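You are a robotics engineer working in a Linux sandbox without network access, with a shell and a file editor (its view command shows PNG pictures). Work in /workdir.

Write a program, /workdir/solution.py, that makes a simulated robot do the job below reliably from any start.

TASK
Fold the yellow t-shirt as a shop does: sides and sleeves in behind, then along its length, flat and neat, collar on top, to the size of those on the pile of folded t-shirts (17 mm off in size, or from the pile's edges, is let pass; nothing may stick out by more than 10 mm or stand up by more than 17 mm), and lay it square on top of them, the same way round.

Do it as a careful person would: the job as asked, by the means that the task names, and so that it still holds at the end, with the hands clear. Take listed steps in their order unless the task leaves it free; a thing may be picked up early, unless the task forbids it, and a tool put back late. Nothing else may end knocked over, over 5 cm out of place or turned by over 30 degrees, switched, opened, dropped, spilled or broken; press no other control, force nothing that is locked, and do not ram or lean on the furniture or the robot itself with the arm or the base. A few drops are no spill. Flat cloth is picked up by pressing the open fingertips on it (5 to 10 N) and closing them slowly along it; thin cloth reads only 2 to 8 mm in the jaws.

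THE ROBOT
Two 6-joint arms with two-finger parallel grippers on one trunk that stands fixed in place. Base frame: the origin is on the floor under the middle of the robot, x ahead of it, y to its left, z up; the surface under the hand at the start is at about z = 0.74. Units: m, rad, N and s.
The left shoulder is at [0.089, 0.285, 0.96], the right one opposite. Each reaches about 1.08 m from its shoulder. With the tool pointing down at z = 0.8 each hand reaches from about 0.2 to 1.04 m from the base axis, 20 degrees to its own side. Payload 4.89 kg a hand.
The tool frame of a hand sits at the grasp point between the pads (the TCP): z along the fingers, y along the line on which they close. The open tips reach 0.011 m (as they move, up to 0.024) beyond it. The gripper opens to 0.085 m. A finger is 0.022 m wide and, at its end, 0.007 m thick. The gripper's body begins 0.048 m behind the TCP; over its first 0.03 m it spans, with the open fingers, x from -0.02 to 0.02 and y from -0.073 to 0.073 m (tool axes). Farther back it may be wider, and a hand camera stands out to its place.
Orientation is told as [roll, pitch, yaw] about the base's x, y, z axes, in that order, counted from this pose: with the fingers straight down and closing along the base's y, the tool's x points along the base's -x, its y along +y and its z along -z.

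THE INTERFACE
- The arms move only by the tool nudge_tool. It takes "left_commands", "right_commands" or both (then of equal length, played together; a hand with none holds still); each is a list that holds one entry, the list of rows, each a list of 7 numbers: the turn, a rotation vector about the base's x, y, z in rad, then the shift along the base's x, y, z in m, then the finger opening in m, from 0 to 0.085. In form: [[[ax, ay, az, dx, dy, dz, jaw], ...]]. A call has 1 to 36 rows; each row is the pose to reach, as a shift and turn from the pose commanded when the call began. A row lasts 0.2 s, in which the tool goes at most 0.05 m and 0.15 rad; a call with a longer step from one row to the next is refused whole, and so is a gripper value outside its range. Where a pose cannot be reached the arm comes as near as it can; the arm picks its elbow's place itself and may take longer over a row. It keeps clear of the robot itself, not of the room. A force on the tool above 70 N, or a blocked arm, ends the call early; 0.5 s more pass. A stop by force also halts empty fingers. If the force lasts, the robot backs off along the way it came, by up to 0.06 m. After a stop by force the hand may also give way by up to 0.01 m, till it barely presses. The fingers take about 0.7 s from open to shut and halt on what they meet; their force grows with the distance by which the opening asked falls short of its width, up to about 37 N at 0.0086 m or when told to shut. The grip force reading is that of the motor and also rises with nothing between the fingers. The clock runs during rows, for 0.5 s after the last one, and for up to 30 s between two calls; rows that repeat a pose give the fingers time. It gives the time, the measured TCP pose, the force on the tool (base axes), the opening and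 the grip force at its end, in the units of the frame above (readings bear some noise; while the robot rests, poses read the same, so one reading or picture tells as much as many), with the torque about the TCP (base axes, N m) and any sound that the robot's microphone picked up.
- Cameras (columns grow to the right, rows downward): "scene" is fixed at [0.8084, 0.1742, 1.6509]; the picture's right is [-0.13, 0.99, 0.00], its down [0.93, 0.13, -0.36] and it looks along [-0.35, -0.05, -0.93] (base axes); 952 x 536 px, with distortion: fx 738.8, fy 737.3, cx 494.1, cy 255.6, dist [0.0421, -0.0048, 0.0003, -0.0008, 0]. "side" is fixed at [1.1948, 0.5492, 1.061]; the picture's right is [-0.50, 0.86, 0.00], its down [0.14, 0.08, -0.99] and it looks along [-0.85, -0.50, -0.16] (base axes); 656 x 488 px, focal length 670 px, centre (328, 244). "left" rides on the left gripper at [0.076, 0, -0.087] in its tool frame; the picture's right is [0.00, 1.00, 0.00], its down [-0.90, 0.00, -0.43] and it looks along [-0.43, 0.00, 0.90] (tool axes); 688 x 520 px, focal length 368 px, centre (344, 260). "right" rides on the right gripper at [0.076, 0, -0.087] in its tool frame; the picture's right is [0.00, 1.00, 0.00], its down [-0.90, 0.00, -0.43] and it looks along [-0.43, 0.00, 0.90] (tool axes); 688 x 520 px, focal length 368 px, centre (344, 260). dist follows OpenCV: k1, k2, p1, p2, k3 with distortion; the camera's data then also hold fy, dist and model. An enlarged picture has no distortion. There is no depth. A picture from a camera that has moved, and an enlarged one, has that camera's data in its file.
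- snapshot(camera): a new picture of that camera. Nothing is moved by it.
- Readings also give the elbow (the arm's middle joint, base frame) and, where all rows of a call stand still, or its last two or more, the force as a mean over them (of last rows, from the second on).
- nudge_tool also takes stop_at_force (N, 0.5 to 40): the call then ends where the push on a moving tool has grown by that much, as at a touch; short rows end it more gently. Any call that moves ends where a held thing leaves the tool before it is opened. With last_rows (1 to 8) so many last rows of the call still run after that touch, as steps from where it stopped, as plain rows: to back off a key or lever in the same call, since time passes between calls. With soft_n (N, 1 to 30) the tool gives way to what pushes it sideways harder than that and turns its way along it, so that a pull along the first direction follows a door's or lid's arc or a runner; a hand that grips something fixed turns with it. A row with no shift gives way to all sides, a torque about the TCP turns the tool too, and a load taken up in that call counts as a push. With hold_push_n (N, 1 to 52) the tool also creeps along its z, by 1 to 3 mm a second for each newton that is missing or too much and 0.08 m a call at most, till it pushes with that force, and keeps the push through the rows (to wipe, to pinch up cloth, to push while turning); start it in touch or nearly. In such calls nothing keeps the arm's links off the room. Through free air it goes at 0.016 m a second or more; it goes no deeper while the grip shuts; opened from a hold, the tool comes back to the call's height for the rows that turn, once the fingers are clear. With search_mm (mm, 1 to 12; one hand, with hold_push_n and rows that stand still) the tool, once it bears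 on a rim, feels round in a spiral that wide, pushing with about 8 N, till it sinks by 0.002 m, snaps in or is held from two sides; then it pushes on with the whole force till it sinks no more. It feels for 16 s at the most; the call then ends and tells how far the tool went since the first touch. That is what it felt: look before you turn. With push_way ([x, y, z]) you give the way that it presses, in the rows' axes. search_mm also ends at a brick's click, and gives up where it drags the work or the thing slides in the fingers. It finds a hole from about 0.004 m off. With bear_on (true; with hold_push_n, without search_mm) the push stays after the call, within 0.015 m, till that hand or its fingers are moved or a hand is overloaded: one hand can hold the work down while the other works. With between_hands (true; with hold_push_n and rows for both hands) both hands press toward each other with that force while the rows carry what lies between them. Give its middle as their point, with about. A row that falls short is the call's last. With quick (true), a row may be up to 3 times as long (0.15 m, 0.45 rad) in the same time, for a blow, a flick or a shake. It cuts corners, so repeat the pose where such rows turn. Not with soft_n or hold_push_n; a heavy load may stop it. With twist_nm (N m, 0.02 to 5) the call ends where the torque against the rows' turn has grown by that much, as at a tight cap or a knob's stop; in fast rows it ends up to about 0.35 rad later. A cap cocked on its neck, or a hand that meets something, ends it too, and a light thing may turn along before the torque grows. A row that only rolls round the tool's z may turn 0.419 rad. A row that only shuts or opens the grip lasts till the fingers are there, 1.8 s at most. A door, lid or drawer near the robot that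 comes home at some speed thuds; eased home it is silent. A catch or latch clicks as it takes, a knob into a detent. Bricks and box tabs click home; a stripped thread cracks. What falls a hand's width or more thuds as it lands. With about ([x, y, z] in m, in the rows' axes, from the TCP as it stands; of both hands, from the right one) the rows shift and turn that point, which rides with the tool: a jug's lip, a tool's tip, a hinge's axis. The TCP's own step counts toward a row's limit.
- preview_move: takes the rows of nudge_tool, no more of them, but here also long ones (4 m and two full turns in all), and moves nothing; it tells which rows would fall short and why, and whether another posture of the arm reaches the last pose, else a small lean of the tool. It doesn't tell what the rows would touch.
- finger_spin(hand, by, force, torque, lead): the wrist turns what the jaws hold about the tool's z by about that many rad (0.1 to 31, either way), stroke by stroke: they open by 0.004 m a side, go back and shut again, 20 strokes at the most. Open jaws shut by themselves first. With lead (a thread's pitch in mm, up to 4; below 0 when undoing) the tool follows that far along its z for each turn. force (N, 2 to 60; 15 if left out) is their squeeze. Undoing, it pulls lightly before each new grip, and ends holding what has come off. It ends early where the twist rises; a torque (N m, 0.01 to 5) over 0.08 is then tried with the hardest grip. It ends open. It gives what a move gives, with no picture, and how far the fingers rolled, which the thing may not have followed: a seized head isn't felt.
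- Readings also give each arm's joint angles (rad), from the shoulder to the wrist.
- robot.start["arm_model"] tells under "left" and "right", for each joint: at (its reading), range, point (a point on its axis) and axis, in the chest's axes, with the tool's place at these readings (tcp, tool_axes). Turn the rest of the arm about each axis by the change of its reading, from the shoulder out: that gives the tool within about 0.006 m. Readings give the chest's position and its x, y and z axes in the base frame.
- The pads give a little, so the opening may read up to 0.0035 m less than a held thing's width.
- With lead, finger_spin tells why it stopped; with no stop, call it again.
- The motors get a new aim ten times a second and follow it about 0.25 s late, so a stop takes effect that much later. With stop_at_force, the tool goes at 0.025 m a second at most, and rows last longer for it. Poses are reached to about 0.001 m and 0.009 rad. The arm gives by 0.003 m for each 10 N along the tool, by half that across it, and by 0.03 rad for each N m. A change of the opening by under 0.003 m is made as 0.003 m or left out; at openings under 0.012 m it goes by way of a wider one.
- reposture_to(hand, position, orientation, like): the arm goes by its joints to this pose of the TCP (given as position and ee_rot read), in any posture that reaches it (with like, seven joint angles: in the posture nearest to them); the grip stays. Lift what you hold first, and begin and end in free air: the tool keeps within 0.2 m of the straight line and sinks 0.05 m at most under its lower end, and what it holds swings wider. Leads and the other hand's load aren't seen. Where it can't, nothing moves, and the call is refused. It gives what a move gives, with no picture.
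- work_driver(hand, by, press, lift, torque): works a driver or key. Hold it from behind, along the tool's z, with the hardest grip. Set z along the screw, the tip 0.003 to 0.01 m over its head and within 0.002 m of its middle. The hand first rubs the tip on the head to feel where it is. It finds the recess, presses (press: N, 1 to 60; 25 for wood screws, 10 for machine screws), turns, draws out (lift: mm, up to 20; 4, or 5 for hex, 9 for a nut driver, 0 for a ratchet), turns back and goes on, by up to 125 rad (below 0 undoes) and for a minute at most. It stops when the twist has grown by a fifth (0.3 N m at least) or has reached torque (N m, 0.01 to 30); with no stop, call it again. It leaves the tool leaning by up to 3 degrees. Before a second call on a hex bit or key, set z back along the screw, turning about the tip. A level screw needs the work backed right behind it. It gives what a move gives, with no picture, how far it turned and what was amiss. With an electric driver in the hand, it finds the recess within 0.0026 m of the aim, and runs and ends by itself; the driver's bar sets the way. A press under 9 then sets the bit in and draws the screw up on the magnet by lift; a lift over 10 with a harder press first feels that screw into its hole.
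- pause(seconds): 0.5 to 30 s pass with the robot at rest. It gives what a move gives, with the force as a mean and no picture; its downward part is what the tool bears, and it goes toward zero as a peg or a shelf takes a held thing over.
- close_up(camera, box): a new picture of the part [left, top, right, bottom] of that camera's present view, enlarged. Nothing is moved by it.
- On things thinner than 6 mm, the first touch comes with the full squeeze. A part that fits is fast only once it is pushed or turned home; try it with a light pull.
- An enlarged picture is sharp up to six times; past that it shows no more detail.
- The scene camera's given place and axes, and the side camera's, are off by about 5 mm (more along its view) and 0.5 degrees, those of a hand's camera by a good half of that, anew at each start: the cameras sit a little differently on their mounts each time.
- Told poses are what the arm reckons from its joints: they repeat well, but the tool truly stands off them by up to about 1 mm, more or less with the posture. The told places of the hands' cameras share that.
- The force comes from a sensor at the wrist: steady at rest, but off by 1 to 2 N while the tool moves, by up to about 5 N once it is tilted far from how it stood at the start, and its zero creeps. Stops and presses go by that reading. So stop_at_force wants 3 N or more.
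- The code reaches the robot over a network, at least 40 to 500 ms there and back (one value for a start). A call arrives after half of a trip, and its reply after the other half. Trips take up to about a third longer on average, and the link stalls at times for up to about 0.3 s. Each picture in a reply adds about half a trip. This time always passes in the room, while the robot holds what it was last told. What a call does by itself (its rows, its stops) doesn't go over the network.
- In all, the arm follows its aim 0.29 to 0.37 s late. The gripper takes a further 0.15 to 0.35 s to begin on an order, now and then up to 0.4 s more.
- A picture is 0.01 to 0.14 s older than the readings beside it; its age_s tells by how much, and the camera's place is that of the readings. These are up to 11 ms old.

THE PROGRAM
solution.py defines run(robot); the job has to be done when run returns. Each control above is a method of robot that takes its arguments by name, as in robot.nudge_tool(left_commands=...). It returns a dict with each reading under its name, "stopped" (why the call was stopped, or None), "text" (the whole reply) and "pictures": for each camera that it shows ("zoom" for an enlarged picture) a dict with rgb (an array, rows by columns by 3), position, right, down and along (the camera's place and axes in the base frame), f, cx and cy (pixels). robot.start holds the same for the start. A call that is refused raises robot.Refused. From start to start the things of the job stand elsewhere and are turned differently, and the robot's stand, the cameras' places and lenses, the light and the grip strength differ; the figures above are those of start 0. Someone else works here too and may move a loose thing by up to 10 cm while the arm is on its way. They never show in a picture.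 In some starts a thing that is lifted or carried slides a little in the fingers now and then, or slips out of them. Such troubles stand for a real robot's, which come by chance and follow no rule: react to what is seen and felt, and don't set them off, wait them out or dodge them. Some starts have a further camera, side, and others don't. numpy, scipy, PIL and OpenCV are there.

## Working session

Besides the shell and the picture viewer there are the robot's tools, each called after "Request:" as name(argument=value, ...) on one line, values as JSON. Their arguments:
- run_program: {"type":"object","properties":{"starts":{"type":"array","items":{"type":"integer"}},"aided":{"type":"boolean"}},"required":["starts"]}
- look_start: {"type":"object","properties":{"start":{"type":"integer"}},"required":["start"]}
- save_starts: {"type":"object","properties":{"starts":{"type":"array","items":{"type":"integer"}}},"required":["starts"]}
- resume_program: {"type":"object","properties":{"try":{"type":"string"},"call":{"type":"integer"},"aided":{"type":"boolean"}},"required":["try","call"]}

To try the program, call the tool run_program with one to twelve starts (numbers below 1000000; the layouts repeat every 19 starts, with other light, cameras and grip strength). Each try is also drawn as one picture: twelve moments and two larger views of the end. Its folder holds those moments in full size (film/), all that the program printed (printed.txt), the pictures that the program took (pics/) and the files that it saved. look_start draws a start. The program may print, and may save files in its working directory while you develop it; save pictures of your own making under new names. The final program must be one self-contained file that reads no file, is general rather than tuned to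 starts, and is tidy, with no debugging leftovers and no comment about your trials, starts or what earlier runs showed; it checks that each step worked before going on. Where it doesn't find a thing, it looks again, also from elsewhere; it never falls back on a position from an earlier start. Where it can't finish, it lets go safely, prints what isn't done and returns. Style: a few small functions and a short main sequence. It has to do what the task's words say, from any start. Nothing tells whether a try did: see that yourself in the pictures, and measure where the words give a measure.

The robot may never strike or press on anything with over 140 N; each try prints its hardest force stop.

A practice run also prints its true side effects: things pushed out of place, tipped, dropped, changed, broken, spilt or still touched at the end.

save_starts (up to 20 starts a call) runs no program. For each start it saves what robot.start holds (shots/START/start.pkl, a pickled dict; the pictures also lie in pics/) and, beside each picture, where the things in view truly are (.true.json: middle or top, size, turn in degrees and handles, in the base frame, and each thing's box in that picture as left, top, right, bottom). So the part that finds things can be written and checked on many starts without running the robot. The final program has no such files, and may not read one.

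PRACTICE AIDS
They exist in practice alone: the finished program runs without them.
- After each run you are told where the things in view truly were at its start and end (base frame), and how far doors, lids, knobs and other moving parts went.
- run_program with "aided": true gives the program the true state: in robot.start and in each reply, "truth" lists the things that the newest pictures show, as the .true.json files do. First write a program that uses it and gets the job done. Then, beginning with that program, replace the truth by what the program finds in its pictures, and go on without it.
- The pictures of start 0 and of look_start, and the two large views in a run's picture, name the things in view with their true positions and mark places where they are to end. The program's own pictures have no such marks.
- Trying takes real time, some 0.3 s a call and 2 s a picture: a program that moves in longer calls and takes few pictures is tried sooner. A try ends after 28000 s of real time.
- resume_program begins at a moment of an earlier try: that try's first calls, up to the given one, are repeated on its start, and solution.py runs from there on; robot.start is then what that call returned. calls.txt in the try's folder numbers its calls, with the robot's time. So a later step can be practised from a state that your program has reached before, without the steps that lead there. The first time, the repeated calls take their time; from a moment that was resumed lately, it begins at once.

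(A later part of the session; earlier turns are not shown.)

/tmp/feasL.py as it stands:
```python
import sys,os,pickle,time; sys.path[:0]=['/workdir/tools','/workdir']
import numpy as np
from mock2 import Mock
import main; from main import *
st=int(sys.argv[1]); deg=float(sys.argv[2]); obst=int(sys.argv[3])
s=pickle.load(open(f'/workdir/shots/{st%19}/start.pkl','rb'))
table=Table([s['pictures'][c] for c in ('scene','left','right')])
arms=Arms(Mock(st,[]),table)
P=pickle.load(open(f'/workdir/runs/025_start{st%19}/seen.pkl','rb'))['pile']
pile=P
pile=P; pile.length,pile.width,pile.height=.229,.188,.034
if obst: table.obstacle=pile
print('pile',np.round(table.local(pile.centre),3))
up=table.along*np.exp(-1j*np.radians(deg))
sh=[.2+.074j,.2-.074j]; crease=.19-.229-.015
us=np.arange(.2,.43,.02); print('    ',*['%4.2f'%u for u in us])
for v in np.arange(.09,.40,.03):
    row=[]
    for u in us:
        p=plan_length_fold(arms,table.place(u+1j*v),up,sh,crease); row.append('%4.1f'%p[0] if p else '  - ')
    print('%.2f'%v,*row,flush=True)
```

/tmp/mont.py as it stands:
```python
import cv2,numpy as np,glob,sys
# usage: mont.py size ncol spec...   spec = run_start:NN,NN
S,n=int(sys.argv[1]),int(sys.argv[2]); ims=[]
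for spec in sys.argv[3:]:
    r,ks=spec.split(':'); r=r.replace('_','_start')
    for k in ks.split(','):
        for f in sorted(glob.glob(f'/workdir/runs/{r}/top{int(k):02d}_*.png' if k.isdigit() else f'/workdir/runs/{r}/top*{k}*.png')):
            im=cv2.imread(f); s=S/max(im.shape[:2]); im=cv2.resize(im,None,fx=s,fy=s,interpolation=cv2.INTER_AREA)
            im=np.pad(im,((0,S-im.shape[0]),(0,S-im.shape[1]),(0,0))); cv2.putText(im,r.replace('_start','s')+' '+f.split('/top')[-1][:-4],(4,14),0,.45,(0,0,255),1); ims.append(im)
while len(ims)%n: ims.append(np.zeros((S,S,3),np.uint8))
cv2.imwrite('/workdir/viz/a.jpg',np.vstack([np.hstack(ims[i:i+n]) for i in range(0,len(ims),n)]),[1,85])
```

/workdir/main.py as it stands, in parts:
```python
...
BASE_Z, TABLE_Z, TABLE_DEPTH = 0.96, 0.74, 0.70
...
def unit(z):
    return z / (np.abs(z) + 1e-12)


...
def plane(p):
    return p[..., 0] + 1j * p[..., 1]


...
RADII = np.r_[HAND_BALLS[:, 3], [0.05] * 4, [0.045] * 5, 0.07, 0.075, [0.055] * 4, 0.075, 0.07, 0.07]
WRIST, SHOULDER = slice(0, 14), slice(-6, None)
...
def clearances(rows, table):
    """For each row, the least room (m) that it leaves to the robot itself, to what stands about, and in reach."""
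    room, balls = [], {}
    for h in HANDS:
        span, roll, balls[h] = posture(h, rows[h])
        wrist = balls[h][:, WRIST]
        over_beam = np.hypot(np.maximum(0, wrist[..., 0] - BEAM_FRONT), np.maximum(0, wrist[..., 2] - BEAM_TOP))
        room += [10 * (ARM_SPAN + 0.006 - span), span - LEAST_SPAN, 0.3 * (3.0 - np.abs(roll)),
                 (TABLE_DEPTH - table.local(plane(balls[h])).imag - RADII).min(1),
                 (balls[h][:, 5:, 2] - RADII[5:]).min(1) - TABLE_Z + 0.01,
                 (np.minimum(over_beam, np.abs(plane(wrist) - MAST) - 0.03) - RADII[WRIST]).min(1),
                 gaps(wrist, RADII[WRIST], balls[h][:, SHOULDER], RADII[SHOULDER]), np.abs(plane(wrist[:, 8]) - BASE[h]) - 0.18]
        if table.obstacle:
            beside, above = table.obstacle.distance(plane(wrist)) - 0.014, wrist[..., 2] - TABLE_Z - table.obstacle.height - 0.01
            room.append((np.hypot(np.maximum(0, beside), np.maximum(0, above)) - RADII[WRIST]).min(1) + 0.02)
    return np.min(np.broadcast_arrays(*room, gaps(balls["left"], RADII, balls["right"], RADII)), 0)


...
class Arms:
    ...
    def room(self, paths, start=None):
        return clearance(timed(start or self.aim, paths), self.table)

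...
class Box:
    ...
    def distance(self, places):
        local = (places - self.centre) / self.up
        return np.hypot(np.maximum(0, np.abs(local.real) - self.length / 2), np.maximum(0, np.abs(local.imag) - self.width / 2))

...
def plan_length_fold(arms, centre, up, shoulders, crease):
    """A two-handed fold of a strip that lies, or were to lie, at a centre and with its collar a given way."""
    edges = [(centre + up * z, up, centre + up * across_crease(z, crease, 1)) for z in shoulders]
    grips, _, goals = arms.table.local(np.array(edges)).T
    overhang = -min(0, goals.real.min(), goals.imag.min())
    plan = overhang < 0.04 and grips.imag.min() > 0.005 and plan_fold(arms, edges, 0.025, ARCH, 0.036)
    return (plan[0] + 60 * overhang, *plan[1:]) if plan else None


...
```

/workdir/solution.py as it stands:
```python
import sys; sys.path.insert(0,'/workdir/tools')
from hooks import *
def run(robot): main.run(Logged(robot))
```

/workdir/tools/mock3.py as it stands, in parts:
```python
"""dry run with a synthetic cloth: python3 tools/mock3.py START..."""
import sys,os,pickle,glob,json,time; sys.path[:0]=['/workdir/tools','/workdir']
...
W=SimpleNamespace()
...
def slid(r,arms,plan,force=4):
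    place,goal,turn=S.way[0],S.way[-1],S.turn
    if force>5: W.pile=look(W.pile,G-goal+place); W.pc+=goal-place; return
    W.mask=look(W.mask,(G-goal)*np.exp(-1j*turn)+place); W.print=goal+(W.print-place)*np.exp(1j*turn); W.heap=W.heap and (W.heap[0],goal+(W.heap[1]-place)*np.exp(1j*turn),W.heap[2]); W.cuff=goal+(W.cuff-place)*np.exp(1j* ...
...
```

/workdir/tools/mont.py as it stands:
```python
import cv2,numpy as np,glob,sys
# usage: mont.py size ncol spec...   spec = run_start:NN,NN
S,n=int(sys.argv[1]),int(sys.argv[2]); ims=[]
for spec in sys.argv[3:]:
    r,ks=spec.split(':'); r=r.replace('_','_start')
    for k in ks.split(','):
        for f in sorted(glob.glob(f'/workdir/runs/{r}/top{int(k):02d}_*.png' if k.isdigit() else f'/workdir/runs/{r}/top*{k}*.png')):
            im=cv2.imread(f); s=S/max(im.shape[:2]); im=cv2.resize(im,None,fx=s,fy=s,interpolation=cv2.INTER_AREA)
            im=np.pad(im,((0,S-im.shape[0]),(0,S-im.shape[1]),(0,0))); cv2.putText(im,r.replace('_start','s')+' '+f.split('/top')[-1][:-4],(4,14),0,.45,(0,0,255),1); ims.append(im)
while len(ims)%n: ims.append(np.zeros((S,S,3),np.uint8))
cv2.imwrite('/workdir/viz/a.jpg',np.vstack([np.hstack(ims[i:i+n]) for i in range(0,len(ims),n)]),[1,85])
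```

```bash
cd /workdir; grep -h "SLIDE\|BOX\|PLACE\|PRINT\|FOLD" runs/044_start9/log.txt runs/044_start7/log.txt runs/044_start2/log.txt | cut -c1-150; grep -h "SLIDE\|BOX strip\|BOX bundle" runs/04[0-3]_*/log.txt | cut -c1-130 | head -50
```

```text
   SLIDE [0.37+0.27j 0.22+0.22j] 0.0 4 {'right': 'lean 0.00'}
   BOX strip 0.431 x 0.182 extent [-0.223 -0.095  0.093] top 0.783 local (0.333+0.235j)
   SLIDE [0.33+0.24j 0.3 +0.1j ] 0.0 4 {'right': 'lean 0.00'}
   PRINT Setback: there is no place where both hands reach the t-shirt
   PRINT Setback: there is no place where both hands reach the t-shirt
   PRINT Setback: there is no place where both hands reach the t-shirt
   SLIDE [0.3 +0.12j 0.38+0.12j] 0.0 4 {'right': 'lean 0.00'}
   PRINT Setback: the collar end does not fold over
   BOX strip 0.425 x 0.183 extent [-0.214 -0.106  0.095] top 0.781 local (0.302+0.306j)
   SLIDE [0.3+0.31j 0.3+0.19j] 0.0 4 {'right': 'lean 0.00'}
   SLIDE [0.31+0.21j 0.32+0.19j] 0.0 4 {'right': 'lean 0.00'}
   BOX bundle 0.235 x 0.188 extent [-0.122 -0.096  0.105] top 0.788 local (0.121+0.281j)
   SLIDE [0.13+0.27j 0.47+0.51j] 1.4 4 {'right': 'lean 0.00'}
   BOX lined 0.235 x 0.189 extent [-0.121 -0.098  0.105] top 0.787 local (0.467+0.523j)
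   SLIDE [0.66+0.3j 0.63+0.2j] 0.0 16 {'right': 'lean 0.00'}
   SLIDE [0.46+0.51j 0.74+0.47j] -0.03 4 {'right': 'lean 0.05'}
   BOX lined 0.236 x 0.191 extent [-0.122 -0.098  0.11 ] top 0.787 local (0.738+0.48j)
   BOX onpile 0.236 x 0.192 extent [-0.123 -0.097  0.099] top 0.831 local (0.653+0.209j)
   BOX onpile 0.236 x 0.189 extent [-0.124 -0.096  0.098] top 0.818 local (0.652+0.209j)
   BOX onpile 0.236 x 0.190 extent [-0.123 -0.096  0.098] top 0.817 local (0.652+0.21j)
   BOX onpile 0.235 x 0.190 extent [-0.123 -0.096  0.098] top 0.817 local (0.681+0.289j)
   BOX strip 0.430 x 0.181 extent [-0.217 -0.099  0.095] top 0.777 local (0.29+0.23j)
   BOX bundle 0.220 x 0.186 extent [-0.114 -0.099  0.095] top 0.792 local (0.153+0.158j)
   SLIDE [0.17+0.17j 0.4 +0.52j] 2.3 4 {'right': 'lean 0.08'}
   BOX lined 0.221 x 0.191 extent [-0.114 -0.104  0.098] top 0.791 local (0.403+0.532j)
   SLIDE [0.63+0.16j 0.32+0.23j] 0.0 16 {'left': 'lean 0.00'}
   PRINT Setback: a move was refused: row 1 steps farther than a row can; nothing moved
   PRINT Setback: a move was refused: row 1 steps farther than a row can; nothing moved
   BOX strip 0.428 x 0.176 extent [-0.22  -0.094  0.094] top 0.786 local (0.297+0.239j)
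   SLIDE (0.3+0.24j) (0.3+0.22j) -0.26
   SLIDE (0.29+0.23j) (0.3+0.24j) -0.26
   SLIDE (0.29+0.24j) (0.3+0.22j) -0.13
   SLIDE (0.3+0.22j) (0.3+0.24j) -0.13
   BOX bundle 0.250 x 0.185 extent [-0.126 -0.093  0.094] top 0.776 local (0.123+0.153j)
   SLIDE (0.14+0.16j) (0.49+0.43j) 2.3
   SLIDE (0.47+0.42j) (0.49+0.43j) 0.04
   BOX strip 0.430 x 0.185 extent [-0.23  -0.099  0.098] top 0.792 local (0.295+0.277j)
   SLIDE (0.29+0.28j) (0.28+0.26j) -0.39
   SLIDE (0.28+0.27j) (0.28+0.28j) -0.39
   SLIDE (0.27+0.28j) (0.28+0.28j) -0.39
   SLIDE (0.27+0.29j) (0.28+0.26j) -0.26
   SLIDE (0.27+0.27j) (0.28+0.26j) -0.39
   BOX strip 0.431 x 0.173 extent [-0.219 -0.091  0.09 ] top 0.801 local (0.298+0.258j)
   SLIDE (0.3+0.26j) (0.28+0.26j) -0.52
   SLIDE (0.27+0.27j) (0.28+0.26j) -0.39
   SLIDE (0.27+0.27j) (0.28+0.26j) -0.39
   SLIDE (0.27+0.27j) (0.28+0.28j) -0.39
   SLIDE (0.27+0.28j) (0.26+0.27j) -0.39
   BOX strip 0.436 x 0.180 extent [-0.226 -0.099  0.104] top 0.786 local (0.308+0.284j)
   BOX bundle 0.238 x 0.182 extent [-0.121 -0.103  0.092] top 0.780 local (0.117+0.301j)
   SLIDE (0.13+0.3j) (0.5+0.45j) 1.68
   SLIDE (0.3+0.26j) (0.26+0.28j) 2.62
   SLIDE (0.26+0.28j) (0.22+0.22j) -0.52
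   SLIDE (0.35+0.24j) (0.17+0.3j) 0.0
   SLIDE (0.4+0.22j) (0.17+0.3j) 0.0
   SLIDE (0.39+0.24j) (0.17+0.3j) 0.0
   SLIDE (0.4+0.2j) (0.17+0.3j) 0.0
   SLIDE (0.39+0.18j) (0.17+0.3j) 0.0
   SLIDE (0.32+0.25j) (0.17+0.3j) 0.0
   BOX strip 0.427 x 0.180 extent [-0.219 -0.094  0.093] top 0.781 local (0.313+0.236j)
   BOX bundle 0.212 x 0.183 extent [-0.108 -0.098  0.095] top 0.783 local (0.183+0.161j)
   SLIDE [0.2+0.17j 0.4+0.53j] 2.26 4 {'right': 'lean 0.20'}
   SLIDE [0.7 +0.19j 0.34+0.24j] 0.0 16 {'left': 'lean 0.00'}
   BOX strip 0.426 x 0.187 extent [-0.218 -0.105  0.097] top 0.781 local (0.265+0.243j)
   BOX bundle 0.225 x 0.191 extent [-0.114 -0.097  0.098] top 0.779 local (0.131+0.161j)
   SLIDE [0.14+0.17j 0.4 +0.48j] 2.47 4 {'right': 'lean 0.22'}
   SLIDE [0.66+0.19j 0.29+0.21j] 0.0 16 {'left': 'lean 0.00'}
   BOX strip 0.435 x 0.176 extent [-0.219 -0.096  0.093] top 0.781 local (0.261+0.249j)
   BOX bundle 0.215 x 0.178 extent [-0.109 -0.092  0.09 ] top 0.776 local (0.132+0.174j)
   SLIDE [0.14+0.18j 0.39+0.46j] 1.97 4 {'right': 'lean 0.04'}
   SLIDE [0.7 +0.21j 0.42+0.16j] 0.0 16 {'left': 'lean 0.00'}
   BOX strip 0.424 x 0.163 extent [-0.224 -0.085  0.083] top 0.784 local (0.295+0.285j)
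   BOX bundle 0.197 x 0.167 extent [-0.101 -0.089  0.085] top 0.798 local (0.142+0.296j)
   SLIDE [0.16+0.29j 0.47+0.51j] 1.74 4 {'right': 'lean 0.00'}
   BOX strip 0.430 x 0.179 extent [-0.218 -0.099  0.096] top 0.784 local (0.284+0.26j)
   SLIDE [0.28+0.26j 0.26+0.1j ] 0.0 4 {'right': 'lean 0.00'}
   BOX bundle 0.225 x 0.185 extent [-0.115 -0.098  0.101] top 0.783 local (0.077+0.116j)
   SLIDE [0.09+0.12j 0.46+0.48j] 1.44 4 {'right': 'lean 0.00'}
```

```bash
cd /workdir; python3 - <<'EOF'
s=open('main.py').read()
s=s.replace("""            beside, above = table.obstacle.distance(plane(wrist)) - 0.014, wrist[..., 2] - TABLE_Z - table.obstacle.height - 0.01
            room.append((np.hypot(np.maximum(0, beside), np.maximum(0, above)) - RADII[WRIST]).min(1) + 0.02)
""","""            above = np.maximum(0, wrist[..., 2] - TABLE_Z - table.obstacle.height - 0.01)
            room.append((np.hypot(table.obstacle.distance(plane(wrist)), above) - RADII[WRIST]).min(1) + 0.02)
""")
s=s.replace("plan = overhang < 0.04 and","plan = overhang < 0.065 and").replace("plan[0] + 60 * overhang","plan[0] + 50 * overhang")
open('main.py','w').write(s)
s=open('tools/mock3.py').read()
s=s.replace("    if force>5: W.pile","    if W.mask.sum()>60000 and force<5 and W.h<.01: goal=goal-min(abs(goal-place),.018)*unit(goal-place)\n    if force>5: W.pile")
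open('tools/mock3.py','w').write(s)
EOF
(python3 /tmp/feasL.py 4 24 1 > /tmp/o1 &  timeout 550 python3 tools/mock3.py 4 10 12 2 > /tmp/o2 2>&1; wait); cat /tmp/o1; grep "=====\|PLACE\|SLIDE\|FOLD\|PRINT\|DEPOT" /tmp/o2 | cut -c1-120
```

```text
pile (0.623+0.226j)
     0.20 0.22 0.24 0.26 0.28 0.30 0.32 0.34 0.36 0.38 0.40 0.42
0.09   -    -    -    -    -    -    -    -    -    -    -    - 
0.12   -    -    -    -    -    -    -    -    -    -    -    - 
0.15   -    -    -   6.0   -    -    -    -    -    -    -    - 
0.18   -    -    -   6.0   -    -    -    -    -    -    -    - 
0.21   -    -    -   5.8   -    -    -    -    -    -    -    - 
0.24   -    -    -   5.8   -    -    -    -    -    -    -    - 
0.27   -    -    -    -    -    -    -    -    -    -    -    - 
0.30   -    -    -    -    -    -    -    -    -    -    -    - 
0.33   -    -    -   4.6   -    -    -    -    -    -    -    - 
0.36   -    -    -   4.6   -    -    -    -    -    -    -    - 
0.39   -    -    -    -    -    -    -    -    -    -    -    - 
===== 4 clock 288.0 cpu 71
  1    FOLD cost 0.5 {'l': 0.24, 'r': 0.6}
  1    FOLD cost 3.0 {'r': 0.24, 'l': 0.6}
  1    PLACE 0.3 (0.28+0.27j)
  1    SLIDE [0.29+0.22j 0.28+0.29j] 0.0 4 {'right': 'lean 0.00'}
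  1    PLACE 0.6 (0.28+0.27j)
  1    SLIDE [0.28+0.27j 0.3 +0.27j] 0.0 4 {'right': 'lean 0.00'}
  1    FOLD cost 0.2 {'l': 0.6, 'r': 0.65}
  1    DEPOT [0.348+0.28j  0.401+0.545j] 0.27
  1    SLIDE [0.18+0.22j 0.4 +0.53j] 2.19 4 {'right': 'lean 0.22'}
  1    SLIDE [0.6 +0.23j 0.33+0.28j] 0.0 16 {'left': 'lean 0.00'}
===== 10 clock 281.8 cpu 45
  1    FOLD cost 0.5 {'l': 0.27, 'r': 0.6}
  1    FOLD cost 3.0 {'r': 0.25, 'l': 0.6}
  1    PLACE 0.8 (0.26+0.27j)
  1    SLIDE [0.29+0.26j 0.24+0.28j] 0.0 4 {'left': 'lean 0.00'}
  1    FOLD cost 1.1 {'l': 0.6, 'r': 0.6}
  1    DEPOT [0.553+0.15j  0.354+0.449j] 0.27
  1    SLIDE [0.16+0.22j 0.35+0.43j] 2.26 4 {'right': 'lean 0.00'}
  1    SLIDE [0.61+0.29j 0.53+0.16j] 0.0 16 {'left': 'lean 0.00'}
  1    SLIDE [0.35+0.43j 0.62+0.4j ] 0.0 4 {'left': 'lean 0.32'}
  1    SLIDE [0.55+0.14j 0.55+0.13j] 0.0 4 {'left': 'lean 0.00'}
===== 12 clock 271.8 cpu 23
  1    FOLD cost 0.7 {'l': 0.11, 'r': 0.6}
  1    FOLD cost 2.0 {'r': 0.24, 'l': 0.6}
  1    FOLD cost 0.0 {'l': 0.6, 'r': 0.6}
  1    DEPOT [0.305+0.203j 0.402+0.497j] 0.31
  1    SLIDE [0.2+0.21j 0.4+0.48j] 2.5 4 {'right': 'lean 0.22'}
  1    SLIDE [0.66+0.19j 0.29+0.21j] 0.0 16 {'left': 'lean 0.00'}
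===== 2 clock 260.4 cpu 24
  1    FOLD cost 0.2 {'l': 0.23, 'r': 0.6}
  1    FOLD cost 3.5 {'r': 0.25, 'l': 0.6}
  1    FOLD cost 1.1 {'l': 0.6, 'r': 0.6}
  1    DEPOT [0.329+0.242j 0.412+0.541j] 0.31
  1    SLIDE [0.17+0.23j 0.41+0.53j] 2.19 4 {'right': 'lean 0.14'}
  1    SLIDE [0.62+0.16j 0.31+0.25j] 0.0 16 {'left': 'lean 0.00'}
```

```bash
cd /workdir; python3 tools/mont.py 330 6 044_1:bundle,lined,onpile 044_7:bundle,lined,onpile 044_10:bundle,lined,onpile 044_12:bundle,lined,onpile >/dev/null; python3 -c "
import cv2; print(cv2.imread('/workdir/viz/a.jpg').shape)"
```

```text
(1650, 1980, 3)
```

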